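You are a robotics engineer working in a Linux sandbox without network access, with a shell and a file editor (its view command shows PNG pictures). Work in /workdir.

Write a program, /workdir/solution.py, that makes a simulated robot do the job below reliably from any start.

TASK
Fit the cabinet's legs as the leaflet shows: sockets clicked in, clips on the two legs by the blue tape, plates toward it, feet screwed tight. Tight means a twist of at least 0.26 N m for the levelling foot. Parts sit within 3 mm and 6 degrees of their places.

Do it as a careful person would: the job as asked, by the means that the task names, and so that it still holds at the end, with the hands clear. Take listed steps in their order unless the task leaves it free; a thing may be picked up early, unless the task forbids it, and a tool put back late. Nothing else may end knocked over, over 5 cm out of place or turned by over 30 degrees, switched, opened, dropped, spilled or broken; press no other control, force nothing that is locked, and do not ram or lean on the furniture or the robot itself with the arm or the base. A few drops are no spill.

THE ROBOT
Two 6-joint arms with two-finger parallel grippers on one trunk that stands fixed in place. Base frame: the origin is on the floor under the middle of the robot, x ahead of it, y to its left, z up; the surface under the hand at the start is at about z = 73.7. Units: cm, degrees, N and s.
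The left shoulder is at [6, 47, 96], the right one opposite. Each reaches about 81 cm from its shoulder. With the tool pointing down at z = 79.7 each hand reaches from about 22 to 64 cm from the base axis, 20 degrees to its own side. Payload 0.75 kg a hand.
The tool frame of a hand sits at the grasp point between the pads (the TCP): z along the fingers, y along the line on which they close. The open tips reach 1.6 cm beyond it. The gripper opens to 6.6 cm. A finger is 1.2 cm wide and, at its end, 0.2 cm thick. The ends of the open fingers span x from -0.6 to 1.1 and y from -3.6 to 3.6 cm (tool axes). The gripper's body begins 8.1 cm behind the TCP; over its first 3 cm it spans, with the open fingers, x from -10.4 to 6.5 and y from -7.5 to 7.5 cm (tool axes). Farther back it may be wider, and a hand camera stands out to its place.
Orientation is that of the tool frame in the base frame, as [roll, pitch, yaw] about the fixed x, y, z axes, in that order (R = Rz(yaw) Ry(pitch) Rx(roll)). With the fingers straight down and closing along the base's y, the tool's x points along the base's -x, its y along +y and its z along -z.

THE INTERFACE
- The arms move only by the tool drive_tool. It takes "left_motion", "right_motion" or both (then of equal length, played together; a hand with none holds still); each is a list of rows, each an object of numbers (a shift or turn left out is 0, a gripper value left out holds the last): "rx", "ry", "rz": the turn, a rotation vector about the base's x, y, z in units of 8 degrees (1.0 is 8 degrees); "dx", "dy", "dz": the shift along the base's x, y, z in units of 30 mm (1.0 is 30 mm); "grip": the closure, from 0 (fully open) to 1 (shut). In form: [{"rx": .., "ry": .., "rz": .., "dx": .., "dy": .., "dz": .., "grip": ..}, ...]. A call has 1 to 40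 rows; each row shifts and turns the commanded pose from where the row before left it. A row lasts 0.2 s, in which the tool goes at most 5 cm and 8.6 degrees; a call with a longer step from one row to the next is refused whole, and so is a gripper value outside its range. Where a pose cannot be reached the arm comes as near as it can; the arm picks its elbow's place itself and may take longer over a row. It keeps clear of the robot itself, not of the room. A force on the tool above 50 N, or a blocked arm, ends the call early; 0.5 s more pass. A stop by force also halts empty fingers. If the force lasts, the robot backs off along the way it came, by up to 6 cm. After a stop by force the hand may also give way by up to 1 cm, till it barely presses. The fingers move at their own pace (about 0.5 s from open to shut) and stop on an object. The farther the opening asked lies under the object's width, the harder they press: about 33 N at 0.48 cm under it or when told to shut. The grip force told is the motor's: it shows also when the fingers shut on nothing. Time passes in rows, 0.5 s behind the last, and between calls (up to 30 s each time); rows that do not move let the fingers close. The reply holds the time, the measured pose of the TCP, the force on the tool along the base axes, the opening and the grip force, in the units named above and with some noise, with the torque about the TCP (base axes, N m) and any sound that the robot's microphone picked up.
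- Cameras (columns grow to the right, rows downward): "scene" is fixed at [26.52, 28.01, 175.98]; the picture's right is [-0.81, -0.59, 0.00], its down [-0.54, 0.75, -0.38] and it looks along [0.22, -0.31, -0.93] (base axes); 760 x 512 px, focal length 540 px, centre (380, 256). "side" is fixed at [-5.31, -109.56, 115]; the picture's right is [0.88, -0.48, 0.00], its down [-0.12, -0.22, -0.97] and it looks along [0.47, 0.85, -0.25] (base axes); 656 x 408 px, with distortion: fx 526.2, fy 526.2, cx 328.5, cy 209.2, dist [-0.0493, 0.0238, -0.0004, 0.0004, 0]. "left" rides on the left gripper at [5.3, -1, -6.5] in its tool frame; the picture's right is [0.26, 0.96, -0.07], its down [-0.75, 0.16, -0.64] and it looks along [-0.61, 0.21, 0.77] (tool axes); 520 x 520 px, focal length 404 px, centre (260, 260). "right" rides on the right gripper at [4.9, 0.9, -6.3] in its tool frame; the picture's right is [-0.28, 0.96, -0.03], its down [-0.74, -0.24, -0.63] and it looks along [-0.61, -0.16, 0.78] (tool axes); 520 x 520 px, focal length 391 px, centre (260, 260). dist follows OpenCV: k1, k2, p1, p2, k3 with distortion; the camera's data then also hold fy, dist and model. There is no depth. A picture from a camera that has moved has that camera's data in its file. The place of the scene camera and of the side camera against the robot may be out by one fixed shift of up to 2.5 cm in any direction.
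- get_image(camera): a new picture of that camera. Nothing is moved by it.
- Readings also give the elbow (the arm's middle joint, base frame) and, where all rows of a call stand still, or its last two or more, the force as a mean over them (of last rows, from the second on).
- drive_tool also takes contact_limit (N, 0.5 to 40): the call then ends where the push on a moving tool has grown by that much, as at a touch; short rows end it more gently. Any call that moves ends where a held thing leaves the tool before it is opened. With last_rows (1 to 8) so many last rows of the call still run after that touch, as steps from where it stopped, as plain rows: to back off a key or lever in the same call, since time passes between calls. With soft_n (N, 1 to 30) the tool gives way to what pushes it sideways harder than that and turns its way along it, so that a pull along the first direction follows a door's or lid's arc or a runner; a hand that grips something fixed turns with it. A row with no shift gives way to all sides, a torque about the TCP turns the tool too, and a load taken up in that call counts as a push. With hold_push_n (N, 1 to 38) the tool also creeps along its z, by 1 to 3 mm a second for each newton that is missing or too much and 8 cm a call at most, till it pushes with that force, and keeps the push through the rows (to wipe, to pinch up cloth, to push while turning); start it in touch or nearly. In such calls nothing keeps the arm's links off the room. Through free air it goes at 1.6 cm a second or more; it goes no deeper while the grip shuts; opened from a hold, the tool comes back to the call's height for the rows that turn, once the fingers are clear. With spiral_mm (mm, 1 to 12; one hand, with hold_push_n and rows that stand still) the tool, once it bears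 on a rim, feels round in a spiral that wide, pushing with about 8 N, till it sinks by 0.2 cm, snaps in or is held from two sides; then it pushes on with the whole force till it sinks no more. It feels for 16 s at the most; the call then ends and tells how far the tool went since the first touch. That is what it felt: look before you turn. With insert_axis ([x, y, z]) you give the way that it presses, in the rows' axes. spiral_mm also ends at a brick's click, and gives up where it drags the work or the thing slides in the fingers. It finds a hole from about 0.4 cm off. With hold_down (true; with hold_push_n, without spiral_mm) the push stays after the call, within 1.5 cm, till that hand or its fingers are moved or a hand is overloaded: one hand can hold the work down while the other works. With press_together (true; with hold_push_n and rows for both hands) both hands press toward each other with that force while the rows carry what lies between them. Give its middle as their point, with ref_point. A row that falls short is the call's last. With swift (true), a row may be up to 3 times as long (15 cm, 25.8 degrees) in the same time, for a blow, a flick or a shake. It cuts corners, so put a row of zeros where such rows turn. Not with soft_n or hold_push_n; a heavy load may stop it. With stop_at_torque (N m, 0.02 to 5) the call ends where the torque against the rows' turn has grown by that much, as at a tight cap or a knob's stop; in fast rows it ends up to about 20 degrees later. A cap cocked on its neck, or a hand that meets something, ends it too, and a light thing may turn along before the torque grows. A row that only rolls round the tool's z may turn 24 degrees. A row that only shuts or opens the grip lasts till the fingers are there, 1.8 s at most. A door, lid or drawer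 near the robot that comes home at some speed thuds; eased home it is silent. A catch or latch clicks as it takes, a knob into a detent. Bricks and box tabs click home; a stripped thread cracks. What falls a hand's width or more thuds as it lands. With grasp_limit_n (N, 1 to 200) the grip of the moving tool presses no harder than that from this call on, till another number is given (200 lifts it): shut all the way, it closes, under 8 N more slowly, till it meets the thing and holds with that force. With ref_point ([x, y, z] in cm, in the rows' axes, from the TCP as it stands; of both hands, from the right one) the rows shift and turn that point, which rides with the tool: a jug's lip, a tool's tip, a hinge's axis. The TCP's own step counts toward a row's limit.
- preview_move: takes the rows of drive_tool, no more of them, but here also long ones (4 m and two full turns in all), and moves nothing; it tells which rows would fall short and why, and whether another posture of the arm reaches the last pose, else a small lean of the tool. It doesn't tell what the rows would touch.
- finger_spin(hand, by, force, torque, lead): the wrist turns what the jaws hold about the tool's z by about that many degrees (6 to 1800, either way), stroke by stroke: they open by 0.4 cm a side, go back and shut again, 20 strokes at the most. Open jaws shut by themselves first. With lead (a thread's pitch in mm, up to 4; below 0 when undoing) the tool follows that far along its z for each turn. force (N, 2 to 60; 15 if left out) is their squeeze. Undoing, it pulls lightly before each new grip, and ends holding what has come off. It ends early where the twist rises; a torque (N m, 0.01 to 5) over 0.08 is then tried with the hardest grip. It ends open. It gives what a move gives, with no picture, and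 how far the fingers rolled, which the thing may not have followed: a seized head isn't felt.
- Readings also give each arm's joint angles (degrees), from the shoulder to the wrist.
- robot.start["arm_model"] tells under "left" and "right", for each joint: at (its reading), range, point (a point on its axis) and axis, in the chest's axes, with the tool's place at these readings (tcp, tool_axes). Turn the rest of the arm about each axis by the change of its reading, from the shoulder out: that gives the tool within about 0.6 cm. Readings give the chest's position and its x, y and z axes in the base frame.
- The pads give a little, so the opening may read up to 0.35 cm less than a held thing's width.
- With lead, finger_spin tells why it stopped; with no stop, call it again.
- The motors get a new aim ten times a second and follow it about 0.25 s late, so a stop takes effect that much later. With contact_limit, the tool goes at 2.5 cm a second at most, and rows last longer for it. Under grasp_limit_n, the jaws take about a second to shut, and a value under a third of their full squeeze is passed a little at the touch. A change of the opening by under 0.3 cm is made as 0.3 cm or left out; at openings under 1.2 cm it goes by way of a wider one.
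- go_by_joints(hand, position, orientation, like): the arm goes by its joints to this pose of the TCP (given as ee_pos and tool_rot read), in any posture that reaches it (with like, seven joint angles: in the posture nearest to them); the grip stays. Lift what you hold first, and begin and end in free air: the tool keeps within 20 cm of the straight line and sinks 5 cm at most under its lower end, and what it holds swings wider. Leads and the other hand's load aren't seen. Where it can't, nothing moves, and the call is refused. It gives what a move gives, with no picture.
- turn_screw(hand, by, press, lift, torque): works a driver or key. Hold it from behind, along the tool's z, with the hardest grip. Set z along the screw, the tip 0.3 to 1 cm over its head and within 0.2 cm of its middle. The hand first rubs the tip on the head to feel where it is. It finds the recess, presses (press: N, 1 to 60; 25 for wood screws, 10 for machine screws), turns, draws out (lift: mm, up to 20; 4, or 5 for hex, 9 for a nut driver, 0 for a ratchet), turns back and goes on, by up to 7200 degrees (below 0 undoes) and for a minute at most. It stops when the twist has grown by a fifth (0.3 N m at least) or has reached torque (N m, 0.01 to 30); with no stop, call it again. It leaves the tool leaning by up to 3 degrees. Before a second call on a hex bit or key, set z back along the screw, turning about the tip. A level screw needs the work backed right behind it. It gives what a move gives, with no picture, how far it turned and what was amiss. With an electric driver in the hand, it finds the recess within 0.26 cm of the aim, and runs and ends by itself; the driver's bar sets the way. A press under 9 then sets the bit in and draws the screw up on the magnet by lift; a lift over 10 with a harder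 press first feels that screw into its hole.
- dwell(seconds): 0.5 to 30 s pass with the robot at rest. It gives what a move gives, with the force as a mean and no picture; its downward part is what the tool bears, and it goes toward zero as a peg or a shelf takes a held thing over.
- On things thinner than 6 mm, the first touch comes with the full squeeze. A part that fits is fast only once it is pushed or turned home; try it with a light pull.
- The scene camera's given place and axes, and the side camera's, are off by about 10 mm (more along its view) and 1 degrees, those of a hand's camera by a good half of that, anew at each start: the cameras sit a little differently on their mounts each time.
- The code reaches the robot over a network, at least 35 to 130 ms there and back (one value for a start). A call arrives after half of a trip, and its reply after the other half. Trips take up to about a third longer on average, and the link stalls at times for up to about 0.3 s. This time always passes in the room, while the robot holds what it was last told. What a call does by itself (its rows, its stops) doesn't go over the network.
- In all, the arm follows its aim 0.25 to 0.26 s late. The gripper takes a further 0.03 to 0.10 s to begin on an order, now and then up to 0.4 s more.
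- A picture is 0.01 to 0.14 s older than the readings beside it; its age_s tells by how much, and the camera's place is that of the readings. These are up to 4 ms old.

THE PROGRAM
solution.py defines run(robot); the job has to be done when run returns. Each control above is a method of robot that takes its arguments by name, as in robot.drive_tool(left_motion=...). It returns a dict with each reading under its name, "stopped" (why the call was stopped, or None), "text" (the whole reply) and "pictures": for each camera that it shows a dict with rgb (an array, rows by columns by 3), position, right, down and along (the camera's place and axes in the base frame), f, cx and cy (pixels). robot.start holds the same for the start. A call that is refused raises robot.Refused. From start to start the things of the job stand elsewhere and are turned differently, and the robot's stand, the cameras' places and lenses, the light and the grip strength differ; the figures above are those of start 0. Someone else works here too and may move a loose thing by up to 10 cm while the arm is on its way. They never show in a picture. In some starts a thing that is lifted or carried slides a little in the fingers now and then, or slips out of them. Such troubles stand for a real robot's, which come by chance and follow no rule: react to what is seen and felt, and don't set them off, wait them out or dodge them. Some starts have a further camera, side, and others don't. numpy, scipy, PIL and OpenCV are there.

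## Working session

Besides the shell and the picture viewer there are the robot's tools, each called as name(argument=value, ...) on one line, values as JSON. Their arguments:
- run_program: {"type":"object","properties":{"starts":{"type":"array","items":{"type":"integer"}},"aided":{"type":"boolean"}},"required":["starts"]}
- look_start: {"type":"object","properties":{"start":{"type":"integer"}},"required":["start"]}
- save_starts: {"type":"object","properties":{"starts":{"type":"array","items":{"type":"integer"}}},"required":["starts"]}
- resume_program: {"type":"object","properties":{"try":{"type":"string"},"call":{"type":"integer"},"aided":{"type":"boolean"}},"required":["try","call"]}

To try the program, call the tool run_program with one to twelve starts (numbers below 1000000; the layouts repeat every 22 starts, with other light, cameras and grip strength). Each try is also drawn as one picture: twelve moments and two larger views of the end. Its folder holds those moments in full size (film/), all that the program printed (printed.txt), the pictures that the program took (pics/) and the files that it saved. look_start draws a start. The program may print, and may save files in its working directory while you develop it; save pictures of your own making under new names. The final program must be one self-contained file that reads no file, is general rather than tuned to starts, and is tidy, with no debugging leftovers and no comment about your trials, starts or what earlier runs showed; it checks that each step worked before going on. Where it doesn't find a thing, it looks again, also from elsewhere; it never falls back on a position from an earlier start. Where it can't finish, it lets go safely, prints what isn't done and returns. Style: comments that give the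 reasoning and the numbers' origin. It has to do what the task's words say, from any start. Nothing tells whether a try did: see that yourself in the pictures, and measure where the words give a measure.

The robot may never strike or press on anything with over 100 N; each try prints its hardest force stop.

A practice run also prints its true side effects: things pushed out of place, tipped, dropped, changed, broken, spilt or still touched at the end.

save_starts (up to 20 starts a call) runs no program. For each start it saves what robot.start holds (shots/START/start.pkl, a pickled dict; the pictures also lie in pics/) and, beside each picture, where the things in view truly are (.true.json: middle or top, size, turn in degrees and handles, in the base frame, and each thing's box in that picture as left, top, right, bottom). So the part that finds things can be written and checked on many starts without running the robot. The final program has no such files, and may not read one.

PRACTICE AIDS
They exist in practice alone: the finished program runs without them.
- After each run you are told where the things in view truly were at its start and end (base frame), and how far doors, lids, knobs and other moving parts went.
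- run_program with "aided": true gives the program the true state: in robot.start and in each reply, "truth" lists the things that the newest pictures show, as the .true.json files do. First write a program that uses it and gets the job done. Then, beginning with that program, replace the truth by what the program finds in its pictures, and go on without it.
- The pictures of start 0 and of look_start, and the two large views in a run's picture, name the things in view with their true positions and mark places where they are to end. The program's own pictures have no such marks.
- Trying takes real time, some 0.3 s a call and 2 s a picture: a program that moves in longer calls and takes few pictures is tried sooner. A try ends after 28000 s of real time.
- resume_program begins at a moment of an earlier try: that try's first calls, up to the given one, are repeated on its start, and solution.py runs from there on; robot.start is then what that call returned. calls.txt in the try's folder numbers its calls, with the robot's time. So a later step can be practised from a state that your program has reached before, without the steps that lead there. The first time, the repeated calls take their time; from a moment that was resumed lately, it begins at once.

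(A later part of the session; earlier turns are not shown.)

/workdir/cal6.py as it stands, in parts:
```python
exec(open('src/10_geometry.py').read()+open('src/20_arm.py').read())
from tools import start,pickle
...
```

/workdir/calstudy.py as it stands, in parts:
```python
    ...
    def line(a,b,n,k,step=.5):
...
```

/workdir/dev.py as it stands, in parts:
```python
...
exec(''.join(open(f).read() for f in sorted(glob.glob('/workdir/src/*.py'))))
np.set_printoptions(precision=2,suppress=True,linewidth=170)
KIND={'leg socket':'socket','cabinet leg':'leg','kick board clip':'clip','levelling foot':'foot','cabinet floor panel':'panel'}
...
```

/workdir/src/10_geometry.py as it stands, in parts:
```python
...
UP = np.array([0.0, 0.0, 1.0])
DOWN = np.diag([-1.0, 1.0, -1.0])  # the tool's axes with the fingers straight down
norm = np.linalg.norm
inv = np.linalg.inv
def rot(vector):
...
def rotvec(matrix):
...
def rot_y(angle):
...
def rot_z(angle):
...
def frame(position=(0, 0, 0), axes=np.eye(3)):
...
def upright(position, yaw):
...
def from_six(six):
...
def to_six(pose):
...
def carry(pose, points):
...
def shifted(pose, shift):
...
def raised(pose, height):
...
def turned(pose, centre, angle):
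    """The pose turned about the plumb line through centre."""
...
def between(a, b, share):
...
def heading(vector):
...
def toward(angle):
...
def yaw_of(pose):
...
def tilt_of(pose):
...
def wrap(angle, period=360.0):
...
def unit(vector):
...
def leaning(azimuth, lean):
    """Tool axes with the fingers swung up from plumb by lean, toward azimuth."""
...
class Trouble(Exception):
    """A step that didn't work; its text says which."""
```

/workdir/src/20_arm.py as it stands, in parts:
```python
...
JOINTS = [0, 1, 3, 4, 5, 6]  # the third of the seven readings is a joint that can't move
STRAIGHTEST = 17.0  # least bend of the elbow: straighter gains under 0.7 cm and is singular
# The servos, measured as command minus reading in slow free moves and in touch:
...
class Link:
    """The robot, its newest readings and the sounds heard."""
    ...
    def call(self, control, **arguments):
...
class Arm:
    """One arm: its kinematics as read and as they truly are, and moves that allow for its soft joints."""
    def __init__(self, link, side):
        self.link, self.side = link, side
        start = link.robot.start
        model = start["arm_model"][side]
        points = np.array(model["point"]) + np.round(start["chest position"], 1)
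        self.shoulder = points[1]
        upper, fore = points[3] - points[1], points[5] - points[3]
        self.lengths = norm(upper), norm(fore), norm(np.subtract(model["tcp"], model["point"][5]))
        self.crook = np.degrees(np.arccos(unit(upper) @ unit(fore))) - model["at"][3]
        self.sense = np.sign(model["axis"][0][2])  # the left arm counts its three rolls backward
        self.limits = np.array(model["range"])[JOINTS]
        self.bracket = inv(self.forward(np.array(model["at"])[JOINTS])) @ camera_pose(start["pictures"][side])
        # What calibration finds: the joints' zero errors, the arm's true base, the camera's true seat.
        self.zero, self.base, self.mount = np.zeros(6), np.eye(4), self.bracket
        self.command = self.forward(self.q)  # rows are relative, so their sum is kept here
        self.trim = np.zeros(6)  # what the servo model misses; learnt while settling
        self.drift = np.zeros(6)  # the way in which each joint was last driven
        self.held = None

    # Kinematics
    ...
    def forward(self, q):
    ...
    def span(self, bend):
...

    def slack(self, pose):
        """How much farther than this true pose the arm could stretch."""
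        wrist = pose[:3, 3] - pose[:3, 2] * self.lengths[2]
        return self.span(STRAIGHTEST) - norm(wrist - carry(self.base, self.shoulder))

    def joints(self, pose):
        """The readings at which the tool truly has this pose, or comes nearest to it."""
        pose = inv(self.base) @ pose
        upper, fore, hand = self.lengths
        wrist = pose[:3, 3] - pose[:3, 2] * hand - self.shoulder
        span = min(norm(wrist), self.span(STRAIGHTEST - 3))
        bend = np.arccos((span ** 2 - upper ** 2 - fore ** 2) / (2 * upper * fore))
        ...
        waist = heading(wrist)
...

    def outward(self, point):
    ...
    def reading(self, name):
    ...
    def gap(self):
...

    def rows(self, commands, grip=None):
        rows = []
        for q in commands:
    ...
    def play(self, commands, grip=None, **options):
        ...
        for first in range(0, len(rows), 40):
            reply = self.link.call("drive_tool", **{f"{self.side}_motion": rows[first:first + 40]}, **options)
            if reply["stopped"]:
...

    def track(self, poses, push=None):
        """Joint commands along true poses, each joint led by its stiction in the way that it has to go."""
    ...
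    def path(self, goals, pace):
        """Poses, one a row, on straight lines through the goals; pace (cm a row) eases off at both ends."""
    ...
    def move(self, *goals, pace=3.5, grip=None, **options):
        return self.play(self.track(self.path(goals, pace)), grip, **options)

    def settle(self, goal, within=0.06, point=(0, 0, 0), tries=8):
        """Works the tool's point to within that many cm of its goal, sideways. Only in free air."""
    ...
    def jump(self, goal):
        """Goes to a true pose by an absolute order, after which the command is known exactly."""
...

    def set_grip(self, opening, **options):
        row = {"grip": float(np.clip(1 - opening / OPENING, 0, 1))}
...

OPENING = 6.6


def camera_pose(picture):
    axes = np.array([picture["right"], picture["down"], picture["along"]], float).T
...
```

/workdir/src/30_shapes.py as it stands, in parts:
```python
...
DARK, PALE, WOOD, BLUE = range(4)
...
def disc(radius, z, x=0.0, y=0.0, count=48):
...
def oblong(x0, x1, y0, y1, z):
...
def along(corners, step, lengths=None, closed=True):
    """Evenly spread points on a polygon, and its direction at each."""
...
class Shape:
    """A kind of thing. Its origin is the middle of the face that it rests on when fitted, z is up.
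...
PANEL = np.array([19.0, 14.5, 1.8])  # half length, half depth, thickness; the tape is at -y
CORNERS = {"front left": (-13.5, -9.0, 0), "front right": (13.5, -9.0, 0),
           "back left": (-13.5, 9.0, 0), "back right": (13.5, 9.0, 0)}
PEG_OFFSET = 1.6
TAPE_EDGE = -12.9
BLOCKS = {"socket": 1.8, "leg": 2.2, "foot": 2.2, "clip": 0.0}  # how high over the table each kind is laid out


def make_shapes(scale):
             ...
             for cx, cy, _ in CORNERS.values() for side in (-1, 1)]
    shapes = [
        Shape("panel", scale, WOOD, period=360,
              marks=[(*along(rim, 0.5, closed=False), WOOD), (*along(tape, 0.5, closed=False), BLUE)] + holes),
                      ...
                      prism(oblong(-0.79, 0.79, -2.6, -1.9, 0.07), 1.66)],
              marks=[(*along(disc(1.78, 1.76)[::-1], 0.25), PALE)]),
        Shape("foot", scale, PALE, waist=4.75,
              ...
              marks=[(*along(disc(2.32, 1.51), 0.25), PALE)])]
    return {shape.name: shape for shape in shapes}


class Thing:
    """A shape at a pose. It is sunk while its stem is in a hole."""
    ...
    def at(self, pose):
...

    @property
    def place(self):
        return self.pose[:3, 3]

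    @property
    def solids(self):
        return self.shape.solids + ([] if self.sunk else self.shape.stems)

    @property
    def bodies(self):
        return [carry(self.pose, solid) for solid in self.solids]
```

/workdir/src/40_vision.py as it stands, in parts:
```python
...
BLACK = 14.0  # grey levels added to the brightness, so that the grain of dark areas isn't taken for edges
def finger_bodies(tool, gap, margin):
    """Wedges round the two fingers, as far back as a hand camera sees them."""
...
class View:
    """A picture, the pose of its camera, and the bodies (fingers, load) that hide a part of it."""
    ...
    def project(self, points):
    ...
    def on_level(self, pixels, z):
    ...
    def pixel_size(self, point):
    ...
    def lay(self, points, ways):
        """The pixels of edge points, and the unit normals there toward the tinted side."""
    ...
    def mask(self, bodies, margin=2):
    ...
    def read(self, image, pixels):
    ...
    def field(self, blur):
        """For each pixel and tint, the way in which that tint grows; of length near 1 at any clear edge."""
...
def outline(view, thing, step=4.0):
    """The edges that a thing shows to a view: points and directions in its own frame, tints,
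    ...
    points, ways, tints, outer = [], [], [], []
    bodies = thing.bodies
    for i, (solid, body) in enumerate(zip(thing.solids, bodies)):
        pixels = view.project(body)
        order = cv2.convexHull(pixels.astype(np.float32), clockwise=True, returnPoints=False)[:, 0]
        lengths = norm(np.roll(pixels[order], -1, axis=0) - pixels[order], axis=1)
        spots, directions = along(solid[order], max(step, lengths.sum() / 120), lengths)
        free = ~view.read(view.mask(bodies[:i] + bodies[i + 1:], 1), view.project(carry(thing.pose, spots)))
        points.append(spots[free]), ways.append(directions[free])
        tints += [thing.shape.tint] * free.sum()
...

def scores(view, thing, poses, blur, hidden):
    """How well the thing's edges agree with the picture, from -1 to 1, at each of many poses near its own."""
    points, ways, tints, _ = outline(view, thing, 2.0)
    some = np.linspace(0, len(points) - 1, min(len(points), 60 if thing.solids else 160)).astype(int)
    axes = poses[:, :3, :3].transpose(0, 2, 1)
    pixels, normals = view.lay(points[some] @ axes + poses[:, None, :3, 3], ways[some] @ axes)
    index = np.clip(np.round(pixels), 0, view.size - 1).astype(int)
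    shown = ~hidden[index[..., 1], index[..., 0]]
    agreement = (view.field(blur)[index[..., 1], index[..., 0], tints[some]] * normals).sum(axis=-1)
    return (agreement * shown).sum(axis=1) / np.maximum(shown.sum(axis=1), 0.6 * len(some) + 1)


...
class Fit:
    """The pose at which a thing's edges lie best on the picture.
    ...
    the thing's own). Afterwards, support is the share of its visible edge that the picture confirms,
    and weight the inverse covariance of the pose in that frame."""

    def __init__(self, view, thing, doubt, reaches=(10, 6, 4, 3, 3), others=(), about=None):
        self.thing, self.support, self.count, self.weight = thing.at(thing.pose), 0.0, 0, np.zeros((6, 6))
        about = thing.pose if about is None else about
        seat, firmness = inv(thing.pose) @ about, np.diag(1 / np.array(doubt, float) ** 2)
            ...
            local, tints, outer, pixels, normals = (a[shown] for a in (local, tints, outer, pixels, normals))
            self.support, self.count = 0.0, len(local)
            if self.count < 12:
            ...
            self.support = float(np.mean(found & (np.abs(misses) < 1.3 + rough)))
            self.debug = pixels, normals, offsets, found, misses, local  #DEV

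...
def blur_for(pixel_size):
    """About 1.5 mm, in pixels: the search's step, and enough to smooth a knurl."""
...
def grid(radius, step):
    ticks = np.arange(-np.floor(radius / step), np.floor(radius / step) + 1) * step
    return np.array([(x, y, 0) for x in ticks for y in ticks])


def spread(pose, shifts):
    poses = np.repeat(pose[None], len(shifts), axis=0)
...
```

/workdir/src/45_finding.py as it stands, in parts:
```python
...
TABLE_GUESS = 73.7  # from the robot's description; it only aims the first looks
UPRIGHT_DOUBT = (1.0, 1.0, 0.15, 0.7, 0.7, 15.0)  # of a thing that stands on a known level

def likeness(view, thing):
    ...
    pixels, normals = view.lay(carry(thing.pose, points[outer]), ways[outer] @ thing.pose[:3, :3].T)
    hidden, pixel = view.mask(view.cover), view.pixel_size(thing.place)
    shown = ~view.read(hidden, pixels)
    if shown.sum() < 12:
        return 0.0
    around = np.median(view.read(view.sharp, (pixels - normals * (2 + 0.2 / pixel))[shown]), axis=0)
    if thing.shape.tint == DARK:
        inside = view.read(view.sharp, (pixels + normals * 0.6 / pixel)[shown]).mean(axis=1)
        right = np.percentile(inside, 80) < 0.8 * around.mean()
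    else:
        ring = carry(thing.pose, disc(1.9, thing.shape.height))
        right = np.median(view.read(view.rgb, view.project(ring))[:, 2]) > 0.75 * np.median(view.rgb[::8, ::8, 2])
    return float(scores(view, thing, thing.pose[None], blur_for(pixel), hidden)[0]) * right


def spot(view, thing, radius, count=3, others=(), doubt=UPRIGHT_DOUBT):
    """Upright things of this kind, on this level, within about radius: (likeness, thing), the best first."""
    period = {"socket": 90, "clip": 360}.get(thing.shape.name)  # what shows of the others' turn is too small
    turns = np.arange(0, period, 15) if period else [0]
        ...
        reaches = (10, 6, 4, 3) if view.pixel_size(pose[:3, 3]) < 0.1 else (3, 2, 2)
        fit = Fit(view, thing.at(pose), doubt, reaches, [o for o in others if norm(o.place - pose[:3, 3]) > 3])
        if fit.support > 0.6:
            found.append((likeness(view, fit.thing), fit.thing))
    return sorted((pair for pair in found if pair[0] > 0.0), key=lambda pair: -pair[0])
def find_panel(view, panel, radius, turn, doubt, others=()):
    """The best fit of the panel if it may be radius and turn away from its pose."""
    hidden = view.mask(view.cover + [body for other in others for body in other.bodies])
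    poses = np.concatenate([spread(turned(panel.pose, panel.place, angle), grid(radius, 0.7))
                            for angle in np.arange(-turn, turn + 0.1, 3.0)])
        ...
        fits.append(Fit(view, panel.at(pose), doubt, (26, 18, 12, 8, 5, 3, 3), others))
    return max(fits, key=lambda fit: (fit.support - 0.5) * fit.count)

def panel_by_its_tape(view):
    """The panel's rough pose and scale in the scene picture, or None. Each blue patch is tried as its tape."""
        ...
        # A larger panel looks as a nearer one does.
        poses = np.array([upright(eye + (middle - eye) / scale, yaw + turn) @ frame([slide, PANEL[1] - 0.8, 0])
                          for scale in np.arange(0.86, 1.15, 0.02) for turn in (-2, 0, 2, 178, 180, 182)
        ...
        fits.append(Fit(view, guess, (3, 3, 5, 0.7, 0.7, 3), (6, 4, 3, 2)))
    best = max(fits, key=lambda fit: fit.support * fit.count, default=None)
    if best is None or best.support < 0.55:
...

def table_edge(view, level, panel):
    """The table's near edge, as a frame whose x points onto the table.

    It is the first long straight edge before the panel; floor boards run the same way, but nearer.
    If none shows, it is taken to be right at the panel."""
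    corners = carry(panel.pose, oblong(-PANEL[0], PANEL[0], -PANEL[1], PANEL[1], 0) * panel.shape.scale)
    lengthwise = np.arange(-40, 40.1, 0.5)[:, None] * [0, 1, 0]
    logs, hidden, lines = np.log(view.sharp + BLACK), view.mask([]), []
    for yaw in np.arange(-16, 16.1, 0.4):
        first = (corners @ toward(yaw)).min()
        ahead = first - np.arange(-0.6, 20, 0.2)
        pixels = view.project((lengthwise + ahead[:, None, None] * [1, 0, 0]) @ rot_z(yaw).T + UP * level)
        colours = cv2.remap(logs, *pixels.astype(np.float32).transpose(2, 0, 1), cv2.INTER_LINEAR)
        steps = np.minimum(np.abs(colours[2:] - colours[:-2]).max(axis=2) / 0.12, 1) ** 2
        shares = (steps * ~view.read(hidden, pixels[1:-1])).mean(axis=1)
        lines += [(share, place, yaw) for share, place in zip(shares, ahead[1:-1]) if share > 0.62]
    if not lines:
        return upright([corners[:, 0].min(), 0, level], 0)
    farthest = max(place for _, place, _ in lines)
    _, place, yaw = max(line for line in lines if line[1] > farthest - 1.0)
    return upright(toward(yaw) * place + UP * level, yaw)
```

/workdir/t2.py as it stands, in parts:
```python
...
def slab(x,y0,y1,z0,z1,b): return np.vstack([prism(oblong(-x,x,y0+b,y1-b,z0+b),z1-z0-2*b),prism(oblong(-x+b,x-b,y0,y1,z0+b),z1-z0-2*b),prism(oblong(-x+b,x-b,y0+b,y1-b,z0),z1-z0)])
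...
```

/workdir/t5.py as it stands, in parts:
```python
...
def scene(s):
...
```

View /workdir/v/a.png

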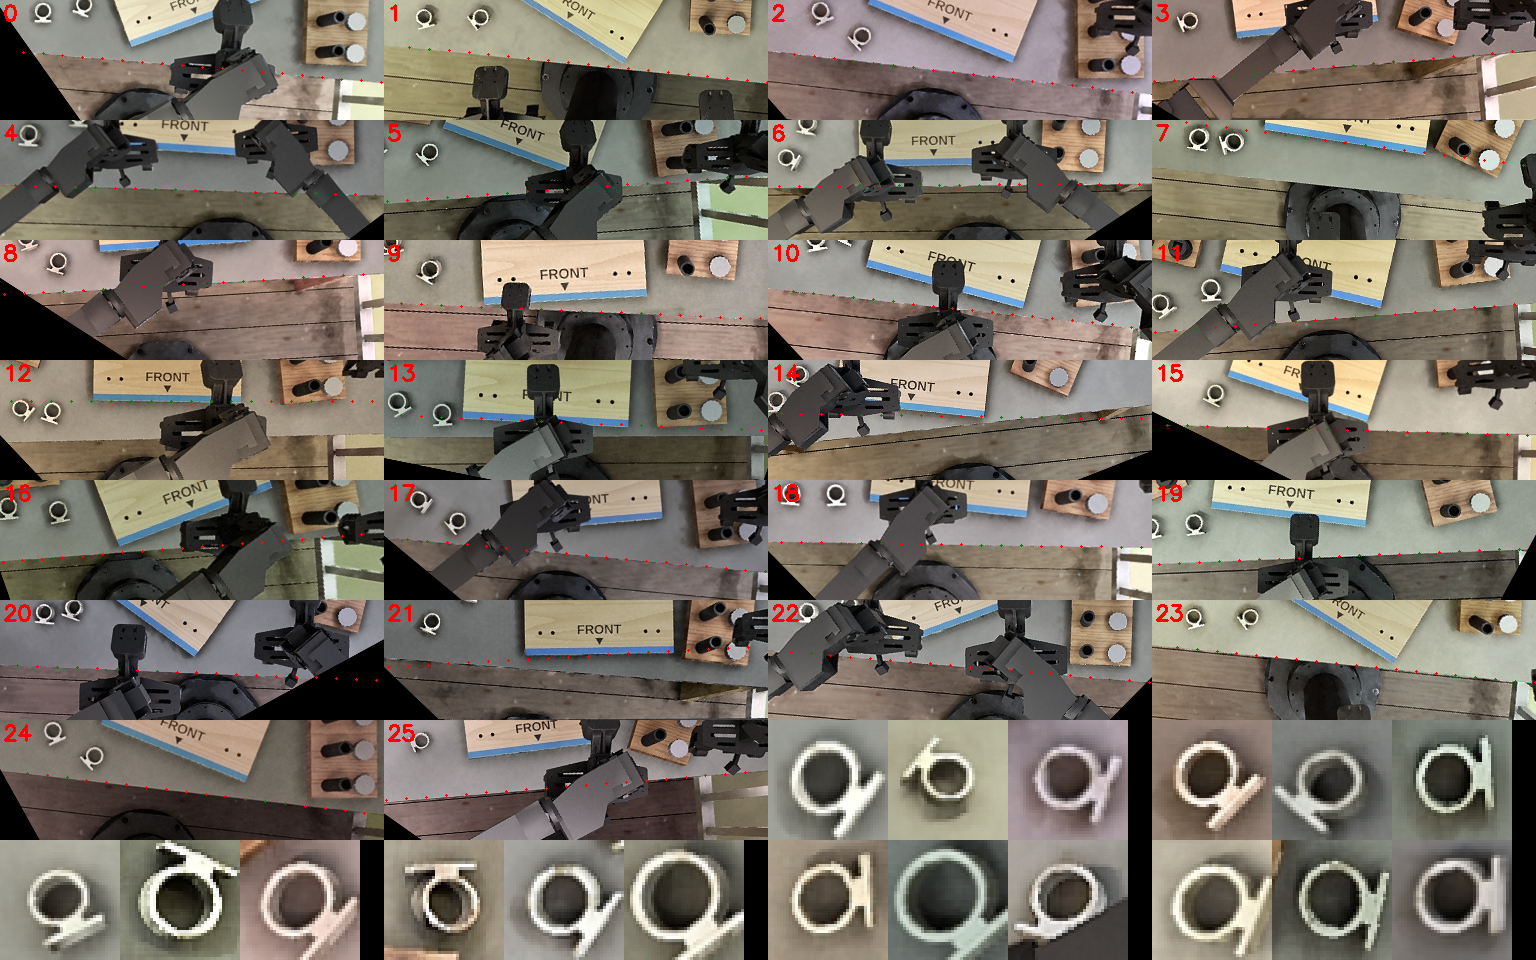

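```bash
cd /workdir && python3 - <<'EOF'
s=open('src/30_shapes.py').read()
s=s.replace('''marks=[(*along(disc(1.78, 1.76)[::-1], 0.25), PALE)]),''','''marks=[(*along(disc(1.78, 1.76)[::-1], 0.25), PALE),
                     (*along(np.roll(disc(2.05, 1.74), 8, axis=0)[:41], 0.3, closed=False), PALE),
                     (*along(plate, 0.45, closed=False), PALE)]),''')
s=s.replace('''    shapes = [
''','''    plate = np.array([[-0.9, -2.51, 1.75], [-2.17, -2.51, 1.75], [-2.17, -2.87, 1.75]])
    plate = np.vstack([plate, plate[::-1] * [-1, 1, 1]])
    shapes = [
''')
s=s.replace('''class Thing:''','''def slab(pose, half_length, half_depth):
    """The corners of a board's top."""
    return carry(pose, oblong(-half_length, half_length, -half_depth, half_depth, 0))


class Thing:''')
open('src/30_shapes.py','w').write(s)
s=open('src/40_vision.py').read()
s=s.replace('''    points, ways, tints, _ = outline(view, thing, 2.0)
    some = np.linspace(0, len(points) - 1, min(len(points), 60 if thing.solids else 160)).astype(int)
    axes = poses[:, :3, :3].transpose(0, 2, 1)
    pixels, normals = view.lay(points[some] @ axes + poses[:, None, :3, 3], ways[some] @ axes)
    index = np.clip(np.round(pixels), 0, view.size - 1).astype(int)
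    shown = ~hidden[index[..., 1], index[..., 0]]
    agreement = (view.field(blur)[index[..., 1], index[..., 0], tints[some]] * normals).sum(axis=-1)
    return (agreement * shown).sum(axis=1) / np.maximum(shown.sum(axis=1), 0.6 * len(some) + 1)
''','''    points, ways, tints, outer = outline(view, thing, 2.0)
    some = np.flatnonzero(~outer | (tints == DARK) | outer.all())  # the shaded sides of pale things hardly show
    some = some[np.linspace(0, len(some) - 1, min(len(some), 50 if thing.solids else 200)).astype(int)]
    points = carry(thing.pose, points[some])
    normals = view.lay(points, ways[some] @ thing.pose[:3, :3].T)[1]
    x, y, z = (np.add.outer(shifts @ axis, (points - view.pose[:3, 3]) @ axis) for axis in view.pose[:3, :3].T)
    z = view.focal / np.maximum(z, 0.3)
    columns = np.clip(x * z + (view.centre[0] + 0.5), 0, view.size[0] - 1).astype(int)
    rows = np.clip(y * z + (view.centre[1] + 0.5), 0, view.size[1] - 1).astype(int)
    shown = ~hidden[rows, columns]
    agreement = np.einsum("spc,pc,sp->s", view.field(blur)[rows, columns, tints[some]], normals, shown)
    return agreement / np.maximum(shown.sum(axis=1), 0.6 * len(some) + 1)
''').replace('''def scores(view, thing, poses, blur, hidden):
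    """How well the thing's edges agree with the picture, from -1 to 1, at each of many poses near its own."""''','''def scores(view, thing, shifts, blur, hidden):
    """How well the thing's edges agree with the picture, from -1 to 1, after each of many small shifts."""''')
a=s.index('def spread(')
s=s[:a]+'''def peaks(view, guesses, shifts, blur, hidden, count):
    """The best few poses, at least 2 cm apart, among all the guesses with all the shifts."""
    found = []
    for guess in guesses:
        marks = scores(view, guess, shifts, blur, hidden)
        for _ in range(min(count, 3)):
            best = marks.argmax()
            found.append((marks[best], shifted(guess.pose, shifts[best])))
            marks[norm(shifts - shifts[best], axis=1) < 2.0] = -1
    poses = []
    for mark, pose in sorted(found, key=lambda pair: -pair[0]):
        if mark > 0 and len(poses) < count and all(norm(pose[:3, 3] - other[:3, 3]) > 2.0 for other in poses):
            poses.append(pose)
    return poses


'''
s=s.replace('''    return np.array([(x, y, 0) for x in ticks for y in ticks])''','''    return np.stack(np.meshgrid(ticks, ticks, 0.0), axis=-1).reshape(-1, 3)''')
s=s.replace('''        free = ~view.read(view.mask(bodies[:i] + bodies[i + 1:], 1), view.project(carry(thing.pose, spots)))
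''','''        free = np.array([all(cv2.pointPolygonTest(hull, tuple(pixel), True) < -0.7 for hull in hulls[:i] + hulls[i + 1:])
                         for pixel in view.project(carry(thing.pose, spots))])
''').replace('''    bodies = thing.bodies
    for i, (solid, body) in enumerate(zip(thing.solids, bodies)):
        pixels = view.project(body)
        order = cv2.convexHull(pixels.astype(np.float32), clockwise=True, returnPoints=False)[:, 0]
        lengths = norm(np.roll(pixels[order], -1, axis=0) - pixels[order], axis=1)
''','''    images = [view.project(body).astype(np.float32) for body in thing.bodies]
    orders = [cv2.convexHull(image, clockwise=True, returnPoints=False)[:, 0] for image in images]
    hulls = [image[order] for image, order in zip(images, orders)]
    for i, (solid, order) in enumerate(zip(thing.solids, orders)):
        lengths = norm(np.roll(hulls[i], -1, axis=0) - hulls[i], axis=1)
''')
open('src/40_vision.py','w').write(s)
s=open('src/45_finding.py').read()
s=s.replace("scores(view, thing, thing.pose[None], blur_for(pixel), hidden)","scores(view, thing, np.zeros((1, 3)), blur_for(pixel), hidden)")
a=s.index('    period = {"socket"'); b=s.index('        fit = Fit(view, thing.at(pose), doubt, reaches')
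s=s[:a]+'''    hidden, pixel = view.mask(view.cover), view.pixel_size(thing.place)
    blur, tile = blur_for(pixel), min(radius, max(3.0, 30 * pixel))
    # An outline changes with the side that it is seen from, so it is drawn anew for each tile.
    tiles = [thing.at(shifted(thing.pose, middle)) for middle in grid(radius + tile - 0.01, 2 * tile)]
    tiles = [t for t in tiles if WORK_AREA[0] - tile < t.place[0] < WORK_AREA[1] + tile
             and np.all(np.abs(view.project(t.place) - view.centre) < view.size / 2 + 2 * tile / pixel)]
    turns = {"socket": range(-45, 45, 9), "clip": range(0, 360, 8)}.get(thing.shape.name, [0])
    found = []
    for pose in peaks(view, tiles, grid(tile + blur * pixel, 1.2 * blur * pixel), blur, hidden, count):
        guesses = [thing.at(turned(pose, pose[:3, 3], turn)) for turn in turns]
        pose = (peaks(view, guesses, grid(0.3, 0.1), blur, hidden, 1) or [pose])[0]
        reaches = (10, 6, 4, 3) if pixel < 0.1 else (3, 2, 2)
'''+s[b:]
s=s.replace("        if fit.support > 0.6:\n","        if fit.support > 0.55 and WORK_AREA[0] < fit.thing.place[0] < WORK_AREA[1]:\n")
s=s.replace("UPRIGHT_DOUBT =","WORK_AREA = (24.0, 82.0)  # in x: from the robot's own stand to the end of its reach\nUPRIGHT_DOUBT =")
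a=s.index('    poses = np.concatenate([spread'); b=s.index('    return max(fits, key=lambda fit: (fit.support')
s=s[:a]+'''    guesses = [panel.at(turned(panel.pose, panel.place, angle)) for angle in np.arange(-turn, turn + 0.1, 3.0)]
    fits = [Fit(view, panel.at(pose), doubt, (26, 18, 12, 8, 5, 3, 3), others)
            for pose in peaks(view, guesses, grid(radius, 0.5), 5.0, hidden, 8) + [panel.pose]]
'''+s[b:]
a=s.index('        poses = np.array([upright(eye'); b=s.index('    best = max(fits, key=lambda fit: fit.support * fit.count')
s=s[:a]+'''        guesses = [Thing(shape, upright(eye + (middle - eye) / scale, yaw + turn) @ frame([0, PANEL[1] - 0.8, 0]))
                   for scale in np.arange(0.86, 1.15, 0.02) for turn in (-2, 0, 2, 178, 180, 182)]
        slides = np.arange(-15, 15.1, 0.5)[:, None] * toward(yaw)  # a part of the tape may be hidden
        fits += [Fit(view, Thing(shape, pose), (3, 3, 5, 0.7, 0.7, 3), (6, 4, 3, 2))
                 for pose in peaks(view, guesses, slides, 2.0, hidden, 1)]
'''+s[b:]
a=s.index('def table_edge')
s=s[:a]+'''def table_edge(view, level, panel):
    """The table's near edge, as a frame whose x points onto the table.

    It is the first long straight edge with plain table behind it; floor boards run the same way,
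    but show nearer. If there is none, the edge is taken to be right at the panel."""
    corners = slab(panel.pose, *PANEL[:2] * panel.shape.scale)
    lengthwise = np.arange(-40, 40.1, 0.5)[:, None] * [0, 1, 0]
    logs, hidden, lines = np.log(view.sharp + BLACK), view.mask([corners], 4), []
    for yaw in np.arange(-16, 16.1, 0.4):
        ahead = (corners @ toward(yaw)).min() - np.arange(-2.4, 20, 0.2)
        pixels = view.project((lengthwise + ahead[:, None, None] * [1, 0, 0]) @ rot_z(yaw).T + UP * level)
        colours = cv2.remap(logs, *pixels.astype(np.float32).transpose(2, 0, 1), cv2.INTER_LINEAR)
        steps = np.minimum(np.abs(colours[2:] - colours[:-2]).max(axis=2) / 0.12, 1) ** 2
        plain = (1 - steps) * ~view.read(hidden, pixels[1:-1])
        shares = (steps[8:] * plain[4:-4] * plain[2:-6] * plain[:-8]).mean(axis=1)
        lines += [(share, place, yaw) for share, place in zip(shares, ahead[9:]) if share > 0.3]
    if not lines:
        return upright([corners[:, 0].min(), 0, level], 0)
    clearest = max(lines)[0]
    farthest = max(place for share, place, _ in lines if share > 0.7 * clearest)
    _, place, yaw = max(line for line in lines if line[1] > farthest - 1.0)
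    return upright(toward(yaw) * place + UP * level, yaw)


'''
open('src/45_finding.py','w').write(s)
EOF
export OMP_NUM_THREADS=1; (python3 t4.py 0 > v/o1 2>&1 &  python3 t4.py 1 > v/o2 2>&1; wait); cat v/o1 v/o2 | sort -n | sed -E 's/\[.*sup//'
```

```text
0  0.96 edge 31.2 -4.8 | s 4/4 0.91 e0.2 bad 0.52(36,-9) | l 4/4 0.82 e0.2 bad 0.54(66,40) | c 2/2 0.65 e0.2  | f 4/4 0.93 e0.2 bad 0.72(46,27) 2.7s
1  1.00 edge 31.6 -5.6 | s 4/4 0.93 e0.1 bad 0.42(44,35) | l 4/4 0.94 e0.1 bad 0.62(63,26) | c 2/2 0.62 e0.1 bad 0.32(63,29) | f 4/4 0.93 e0.1 bad 0.77(44,22) 2.5s
2  1.00 edge 29.4 -6.4 | s 4/4 0.89 e0.2  | l 3/4 0.80 e0.1 bad 0.57(64,37) | c 2/2 0.66 e0.2  | f 3/4 0.30 e0.1 bad 0.67(38,24) 2.7s
3  0.86 edge 31.3 4.8 | s 4/4 0.94 e0.4  | l 4/4 0.97 e0.3 bad 0.59(40,38) | c 2/2 0.62 e0.4 bad 0.37(35,2) | f 4/4 0.62 e0.4 bad 0.74(42,38) 2.5s
4  0.78 edge 30.6 -1.6 | s 4/4 0.91 e0.3 bad 0.44(40,10) | l 3/4 0.83 e0.3  | c 2/2 0.61 e0.3 bad 0.29(59,-27) | f 4/4 0.95 e0.4 bad 0.76(48,27) 2.8s
5  0.93 edge 30.3 4.0 | s 4/4 0.93 e0.3  | l 4/4 0.61 e0.3 bad 0.54(52,-15) | c 2/2 0.67 e0.3 bad 0.29(45,14) | f 3/4 0.94 e0.4 bad 0.76(41,50) 2.4s
6  0.85 edge 31.5 0.4 | s 4/4 0.94 e0.2  | l 4/4 0.63 e0.5  | c 2/2 0.67 e0.1 bad 0.28(35,15) | f 4/4 0.95 e0.3 bad 0.63(38,42) 3.1s
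7  1.00 edge 30.9 -6.0 | s 4/4 0.91 e0.2  | l 4/4 0.90 e0.3 bad 0.51(49,-33) | c 2/2 0.74 e0.2  | f 4/4 0.96 e0.4 bad 0.67(44,34) 3.0s
8  0.98 edge 36.8 3.2 | s 4/4 0.94 e0.1 bad 0.45(54,-43) | l 4/4 0.94 e0.1 bad 0.55(63,33) | c 2/2 0.78 e0.1  | f 4/4 0.94 e0.1 bad 0.44(47,40) 2.9s
9  0.97 edge 30.2 -2.4 | s 4/4 0.93 e0.3  | l 4/4 0.93 e0.3 bad 0.59(56,30) | c 3/2 0.20 e1.6 bad 0.29(50,-28) | f 4/4 0.94 e0.3 bad 0.70(41,35) 2.2s
10  0.96 edge 30.4 -6.0 | s 4/4 0.93 e0.1  | l 2/4 0.68 e0.1 bad 0.51(68,28) | c 2/2 0.59 e0.1 bad 0.32(29,-34) | f 2/4 0.52 e0.2 bad 0.59(48,35) 2.7s
11  0.90 edge 28.3 4.4 | s 4/4 0.95 e0.3 bad 0.37(40,-50) | l 4/4 0.85 e0.2  | c 2/2 0.82 e0.2  | f 3/4 0.42 e0.3 bad 0.63(35,32) 3.8s
12  0.92 edge 28.6 1.2 | s 4/4 0.94 e0.3 bad 0.58(37,-6) | l 4/4 0.86 e0.1 bad 0.58(48,40) | c 2/2 0.69 e0.2  | f 4/4 0.92 e0.2 bad 0.68(34,34) 2.7s
13  0.98 edge 28.9 0.0 | s 4/4 0.94 e0.3  | l 4/4 0.71 e0.3 bad 0.42(26,2) | c 2/2 0.89 e0.2  | f 3/4 0.73 e0.3 bad 0.51(37,43) 3.6s
14  0.83 edge 31.4 6.0 | s 4/4 0.93 e0.3  | l 4/4 0.94 e0.2  | c 2/2 0.64 e0.2 bad 0.27(56,-20) | f 4/4 0.94 e0.3 bad 0.67(43,38) 3.4s
15  0.97 edge 30.6 -1.2 | s 4/4 0.92 e0.3  | l 3/4 0.93 e0.3 bad 0.50(68,40) | c 2/2 0.78 e0.3  | f 3/4 0.74 e0.4 bad 0.51(39,31) 2.8s
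16  0.91 edge 31.2 4.0 | s 4/4 0.94 e0.2  | l 4/4 0.88 e0.2 bad 0.51(51,-49) | c 2/2 0.79 e0.2 bad 0.25(38,-33) | f 4/4 0.65 e0.2 bad 0.55(30,-31) 2.0s
17  0.80 edge 29.1 -5.2 | s 4/4 0.93 e0.2  | l 4/4 0.59 e0.1  | c 2/2 0.66 e0.3  | f 2/4 0.96 e0.1 bad 0.74(42,38) 2.5s
18  0.92 edge 32.1 -1.2 | s 4/4 0.88 e0.3  | l 4/4 0.85 e0.1 bad 0.58(58,42) | c 2/2 0.67 e0.2  | f 4/4 0.92 e0.2 bad 0.72(44,30) 2.4s
19  1.00 edge 29.1 2.4 | s 4/4 0.93 e0.2 bad 0.71(66,-19) | l 4/4 0.95 e0.2 bad 0.64(47,43) | c 2/2 0.63 e0.3 bad 0.21(40,-27) | f 4/4 0.95 e0.2 bad 0.71(37,36) 1.8s
20  1.00 edge 29.8 -2.4 | s 4/4 0.88 e0.2  | l 4/4 0.50 e0.2 bad 0.50(28,-24) | c 2/2 0.62 e0.0 bad 0.30(54,-33) | f 4/4 0.95 e0.1 bad 0.67(45,28) 3.0s
21  1.00 edge 29.7 -4.4 | s 4/4 0.90 e0.3 bad 0.46(46,-25) | l 4/4 0.84 e0.3 bad 0.53(25,-23) | c 2/2 0.77 e0.3 bad 0.24(33,-47) | f 4/4 0.57 e0.3 bad 0.82(49,26) 2.1s
22  0.83 edge 31.2 -4.8 | s 4/4 0.92 e0.2 bad 0.50(43,24) | l 4/4 0.91 e0.2 bad 0.49(43,22) | c 1/2 0.47 e0.2 bad 0.28(43,-32) | f 4/4 0.95 e0.1 bad 0.72(44,36) 2.4s
23  1.00 edge 31.4 -5.6 | s 4/4 0.93 e0.1  | l 4/4 0.86 e0.1 bad 0.54(57,31) | c 2/2 0.70 e0.2  | f 4/4 0.96 e0.1 bad 0.66(44,23) 2.1s
24  1.00 edge 29.6 -6.4 | s 4/4 0.91 e0.1  | l 4/4 0.92 e0.1 bad 0.47(64,37) | c 2/2 0.64 e0.2  | f 4/4 0.90 e0.1 bad 0.79(38,24) 2.1s
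25  0.89 edge 31.1 4.8 | s 4/4 0.94 e0.4 bad 0.51(31,5) | l 4/4 0.96 e0.3 bad 0.47(53,46) | c 2/2 0.70 e0.4  | f 4/4 0.95 e0.4 bad 0.59(31,-29) 2.3s
```

```bash
cd /workdir
python3 - <<'EOF'
import pickle,glob
for f in sorted(glob.glob('runs/013_start6/p_*end*')):
    d=pickle.load(open(f,'rb')); print(f,d['tools']['right'][:3,3])
for f in sorted(glob.glob('runs/012_start6/p_*'))[:3]:
    print([ (t['name'],t['size'],t['yaw']) for t in pickle.load(open(f,'rb'))['truth'] if 'block' in t['name']])
import sys; sys.path.insert(0,'.')
from t5 import *
for s in (1,7,9,13,19,23):
    v,S,P,T,sc=scene(s); c=np.mean([t['centre'] for t in T['leg socket']],0); yaw=T['leg socket'][0]['yaw']; B=upright([*c[:2],P[2,3]],yaw)
    best=max((scores(v,Thing(Shape('b',sc,WOOD,marks=[(*along(oblong(-a,a,-b,b,0),.5),WOOD)]),B),grid(.3,.1),1.,v.mask([])).max(),a,b) for a in np.arange(8,10,.1) for b in np.arange(8,10,.1))
    print(s,np.round(best,2),carry(inv(B),T['leg socket'][0]['centre'])/sc)
EOF
```

```text
runs/013_start6/p_019_right_end.pkl [41.46293814 -5.81501473 87.74332858]
runs/013_start6/p_020_right_end.pkl [41.18920768 -5.57567843 87.79801923]
runs/013_start6/p_021_right_end.pkl [42.24825382 -6.41633833 93.97122114]
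[('socket block', [16.5, 15.5, 1.7], -113.0)]
[('leg block', [15.5, 30.1, 2.1], -93.0)]
[('leg block', [15.5, 30.1, 2.1], -93.0)]
1 [0.84 8.5  8.  ] [-4.5  -4.47  0.83]
7 [0.95 8.6  8.  ] [4.52 4.51 0.71]
9 [0.94 8.6  8.  ] [4.41 4.56 0.81]
13 [0.94 8.5  8.  ] [4.46 4.54 0.78]
19 [0.88 8.5  8.  ] [4.49 4.55 0.69]
23 [0.86 8.5  8.  ] [-4.5  -4.47  0.83]
```

```bash
cd /workdir && python3 - <<'EOF'
s=open('src/20_arm.py').read()
s=s.replace("STRAIGHTEST = 17.0  # least bend of the elbow: straighter gains under 0.7 cm and is singular","OPENING = 6.6\nSTRAIGHTEST = 24.0  # least bend of the elbow: straighter, the arm no longer follows its rows")
s=s.replace('''OPENING = 6.6


def camera_pose''','''def camera_pose''')
s=s.replace("span = min(norm(wrist), self.span(STRAIGHTEST - 3))","span = min(norm(wrist), self.span(STRAIGHTEST - 1))")
s=s.replace("        self.held = None\n","        self.load = None  # the thing in the fingers, with its pose in the tool's frame\n")
a=s.index("    def slack("); b=s.index("    def joints(")
s=s[:a]+'''    def wrist(self, poses):
        """From the shoulder to the wrist, at one true pose of the tool or many."""
        return poses[..., :3, 3] - poses[..., :3, 2] * self.lengths[2] - carry(self.base, self.shoulder)

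    def slack(self, poses):
        """How much farther the arm could stretch."""
        return self.span(STRAIGHTEST) - norm(self.wrist(poses), axis=-1)

    def strain(self, poses, most_twist=120.0):
        """How unwelcome poses are: leaning, twisted, stretched. It is infinite where the arm can't go."""
        wrist, fingers, slack = self.wrist(poses), poses[..., :3, 2], self.slack(poses)
        out = np.arctan2(wrist[..., 1], wrist[..., 0])
        drop = np.arccos(unit(wrist)[..., 2]) + np.arccos(np.minimum(norm(wrist, axis=-1) / self.span(0), 1))
        fore = np.stack([np.sin(drop) * np.cos(out), np.sin(drop) * np.sin(out), np.cos(drop)], axis=-1)
        pitch = np.degrees(np.arccos(np.clip((fore * fingers).sum(axis=-1), -1, 1)))
        twist = np.abs(wrap(np.degrees(np.arctan2(poses[..., 1, 1], poses[..., 0, 1]) - out) - 90))
        lean = np.degrees(np.arccos(np.clip(-fingers[..., 2], -1, 1)))
        possible = (slack > 0.2) & (pitch > 20) & (pitch < 118) & (twist < most_twist)  # a straight wrist is singular
        return np.where(possible, lean / 12 + (twist / 70) ** 2 + 0.7 * np.maximum(2.5 - slack, 0), np.inf)

    def eased(self, pose):
        """The pose, leaning outward as much more as it takes to reach it."""
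        for _ in range(20):
            if self.slack(pose) > 0.3:
                break
            pose = frame(pose[:3, 3], rot(toward(self.outward(pose[:3, 3]) - 90) * 1.5) @ pose[:3, :3])
        return pose

'''+s[b:]
a=s.index("    def rows("); b=s.index("    def track(")
s=s[:a]+'''    def rows(self, commands, grip=None, swift=False):
        rows = []
        for q in commands:
            first, goal = self.command, self.forward(q)
            turn = norm(rotvec(goal[:3, :3] @ first[:3, :3].T)) / (3 if swift else 1)
            count = int(max(norm(goal[:3, 3] - first[:3, 3]) / 4.9, turn / 8.4)) + 1  # a row's limits
            for i in range(count):
                pose = between(first, goal, (i + 1) / count)
                step = np.r_[(pose[:3, 3] - self.command[:3, 3]) / 3,
                             rotvec(pose[:3, :3] @ self.command[:3, :3].T) / 8]
                rows.append(dict(zip(("dx", "dy", "dz", "rx", "ry", "rz"), step.tolist())))
                self.command = pose
        if grip is not None:
            rows[0]["grip"] = closure(grip)
        return rows

    def drive(self, rows, **options):
        for first in range(0, len(rows), 40):
            reply = self.link.call("drive_tool", **{f"{self.side}_motion": rows[first:first + 40]}, **options)
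            if reply["stopped"]:
                self.command = None
                raise Stopped(f"the {self.side} arm was stopped ({reply['stopped']})")

    def play(self, commands, grip=None, **options):
        self.drive(self.rows(commands, grip, options.get("swift")), **options)

'''+s[b:]
s=s.replace("        return self.play(self.track(self.path(goals, pace)), grip, **options)","        self.play(self.track(self.path(goals, pace)), grip, **options)")
s=s.replace('''    # Moves
''','''    def sweep(self, a, b):
        """Poses on the line from a to b, turning as the joints would, so never through the wrist's stop."""
        first, last = self.joints(a), self.joints(b)
        return [self.eased(frame(between(a, b, share)[:3, 3],
                                 (self.base @ self.forward(first + (last - first) * share + self.zero))[:3, :3]))
                for share in np.linspace(0, 1, 7)]

    # Moves
''')
a=s.index("    def set_grip("); b=s.index("def camera_pose")
s=s[:a]+'''    def push(self, pose, force):
        """Bears straight down with that many newtons, where the tool is at or near the pose."""
        self.play(self.track([pose, pose], -UP * force))

    def relax(self):
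        """Takes the force off whatever the tool touches, so that nothing springs when the fingers open."""
        self.drift = np.zeros(6)
        self.play([self.aim(self.q, 0)] * 2)

    def set_grip(self, opening):
        self.drive([{"grip": closure(opening)}, {"dx": 0.0}])

    def back_off(self, height=5.0):
        """Rises by plain rows, then makes the command known again; a stopped call leaves it unknown."""
        self.drive([{"dz": height / 3 / 5}] * 5)
        self.jump(self.eased(self.tool))


def closure(opening):
    return float(np.clip(1 - opening / OPENING, 0, 1))


'''+s[b:]
open('src/20_arm.py','w').write(s+'\n')
s=open('src/10_geometry.py').read()
s=s.rstrip('\n')+'''


class Stopped(Trouble):
    """A move that the robot ended early."""


'''
open('src/10_geometry.py','w').write(s)
s=open('src/30_shapes.py').read()
s=s.replace('''BLOCKS = {"socket": 1.8, "leg": 2.2, "foot": 2.2, "clip": 0.0}  # how high over the table each kind is laid out
''','''BOARDS = {"panel": PANEL, "socket block": np.array([8.5, 8.0, 1.8]), "leg block": np.array([8.0, 15.5, 2.2])}
HOMES = {"socket": "socket block", "leg": "leg block", "foot": "leg block"}  # the pegs lie along their block's x
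''')
s=s.replace('''    return {shape.name: shape for shape in shapes}''','''    shapes += [Shape(name, scale, WOOD, period=180, marks=[(*along(slab(np.eye(4), *BOARDS[name][:2]), 0.5), WOOD)])
               for name in set(HOMES.values())]
    return {shape.name: shape for shape in shapes}''')
s=s.replace('''    @property
    def place(self):''','''    @property
    def kind(self):
        return self.shape.name

    @property
    def place(self):''')
s=s.rstrip('\n')+'''

    @property
    def top(self):
        return carry(self.pose, UP * self.shape.height)

    def outside(self, points):
        """How far points lie outside this board, seen from above; below 0 over it."""
        return (np.abs(carry(inv(self.pose), points)[..., :2]) - BOARDS[self.kind][:2] * self.shape.scale).max(axis=-1)


'''
open('src/30_shapes.py','w').write(s)
EOF
cat > src/50_calibration.py <<'EOF'
# ---------------------------------------------------------------------------
# Calibration. The hands truly lie degrees from where they are read, and the parts have under 1 mm
# of play. So each hand looks at the panel from many sides, and one fit finds the arms' errors,
# the panel's pose and the scale of the kit.
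# ---------------------------------------------------------------------------

# The spread of an arm's errors: six joint zeros, the camera's seat, the arm's base (shift, turn).
ARM_DOUBT = np.array([1, 1, 1, 3, 3, 2] + [0.5] * 3 + [0.6] * 3 + [0.5] * 3 + [0.8] * 3)
# Each look: the point of the panel (toward the arm's side, toward the back), the hand's turn from
# outward, its lean, the camera's distance. Wide turns and leans tell the wrist's errors apart.
LOOKS = [(2, 0, 0, 0, 42), (8, -2, 0, 0, 30), (9, 0, 60, 0, 28), (9, -4, 130, 0, 26), (9, 0, -60, 0, 28),
         (9, -4, -130, 0, 26), (10, -6, 0, -12, 24), (0, 0, 0, 30, 34), (9, 4, 35, 25, 28), (9, 4, -35, 25, 28)]


def look_pose(arm, panel, look):
    across, back, turn, lean, distance = look
    target = carry(panel.pose, [-np.sign(arm.shoulder[1]) * across, back, 0])
    axes = leaning(arm.outward(target) + turn, lean)
    eye = axes @ arm.mount[:3, 3]
    ray = unit(axes[:, 2] * 6 - eye)  # the middle of what the fingers leave free
    pose = frame(target - ray * distance - eye, axes)
    pose[2, 3] = max(pose[2, 3], panel.place[2] + 16)  # over the legs in their block, whatever the errors
    while arm.slack(pose) < 1.5:
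        pose = shifted(pose, -0.5 * toward(arm.outward(pose[:3, 3])))
    return pose


class Calibration:
    def __init__(self, arms, pose, scale):
        self.arms, self.sights = arms, []
        self.first = np.r_[np.zeros(36), pose[:3, 3], yaw_of(pose), scale]
        self.doubt = np.r_[ARM_DOUBT, ARM_DOUBT, 4, 4, 2, 3, 0.03]
        self.values = self.first

    @property
    def panel(self):
        return Thing(make_shapes(self.values[40])["panel"], upright(self.values[36:39], self.values[39]))

    def add(self, arm, view, fit):
        """Takes in a sight of the panel, as sure as its fit, but no surer than an arm repeats itself."""
        spread = inv(fit.weight + 0.01 * np.eye(6)) + np.diag([0.03] * 3 + [0.05] * 3) ** 2
        self.sights.append((arm, arm.q, inv(view.pose) @ fit.pose, fit.thing.shape.scale,
                            np.linalg.cholesky(inv(spread)).T))
        self.values = least_squares(self.misses, self.values, x_scale=self.doubt, loss="soft_l1", f_scale=3.0,
                                    max_nfev=12).x
        self.misses(self.values)

    def misses(self, values):
        """Sets the arms to these values and tells how badly the sights then agree."""
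        for arm, errors in zip(self.arms, values[:36].reshape(2, 18)):
            arm.zero, arm.mount = errors[:6], arm.bracket @ from_six(errors[6:12])
            arm.base = frame(arm.shoulder) @ from_six(errors[12:]) @ frame(-arm.shoulder)
        panel, misses = upright(values[36:39], values[39]), [(values - self.first) / self.doubt]
        for arm, q, seen, scale, weight in self.sights:
            seen = frame(seen[:3, 3] * values[40] / scale, seen[:3, :3])
            misses.append(weight @ to_six(inv(arm.base @ arm.forward(q + arm.zero) @ arm.mount @ seen) @ panel))
        return np.concatenate(misses)


EOF
cat > src/60_bench.py <<'EOF'
# ---------------------------------------------------------------------------
# The bench: what is where, and the looks that keep this true
# ---------------------------------------------------------------------------

STEPS = ("socket", "leg", "clip", "foot")  # the leaflet's order
# The least likeness in the scene picture, where clutter reaches 0.7 (0.4 for the clip's thin outline).
SURE = {"socket": 0.78, "leg": 0.72, "clip": 0.42, "foot": 0.8}
PANEL_DOUBT = (1.0, 1.0, 0.3, 0.3, 0.3, 3.0)


class Bench:
    def __init__(self, robot):
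        self.link = Link(robot)
        self.arms = [Arm(self.link, side) for side in ("left", "right")]
        self.shapes, self.panel, self.edge, self.scene_pose = None, None, None, None
        self.blocks, self.loose = {}, []
        self.fitted = {corner: {} for corner in CORNERS}  # by kind, with poses in the panel's frame

    @property
    def scale(self):
        return self.panel.shape.scale

    @property
    def table(self):
        return self.panel.place[2] - PANEL[2] * self.scale

    @property
    def boards(self):
        return [self.panel] + list(self.blocks.values())

    def stack(self, corner):
        return {kind: thing.at(self.panel.pose @ thing.pose) for kind, thing in self.fitted[corner].items()}

    def parts(self, but_near=None):
        """All parts on the bench, or those that don't stand at the given point."""
        parts = self.loose + [thing for corner in CORNERS for thing in self.stack(corner).values()]
        return [part for part in parts if but_near is None or norm((part.place - but_near)[:2]) > 2.5]

    def arm_for(self, corner):
        return self.arms["right" in corner]

    def seat(self, kind, corner):
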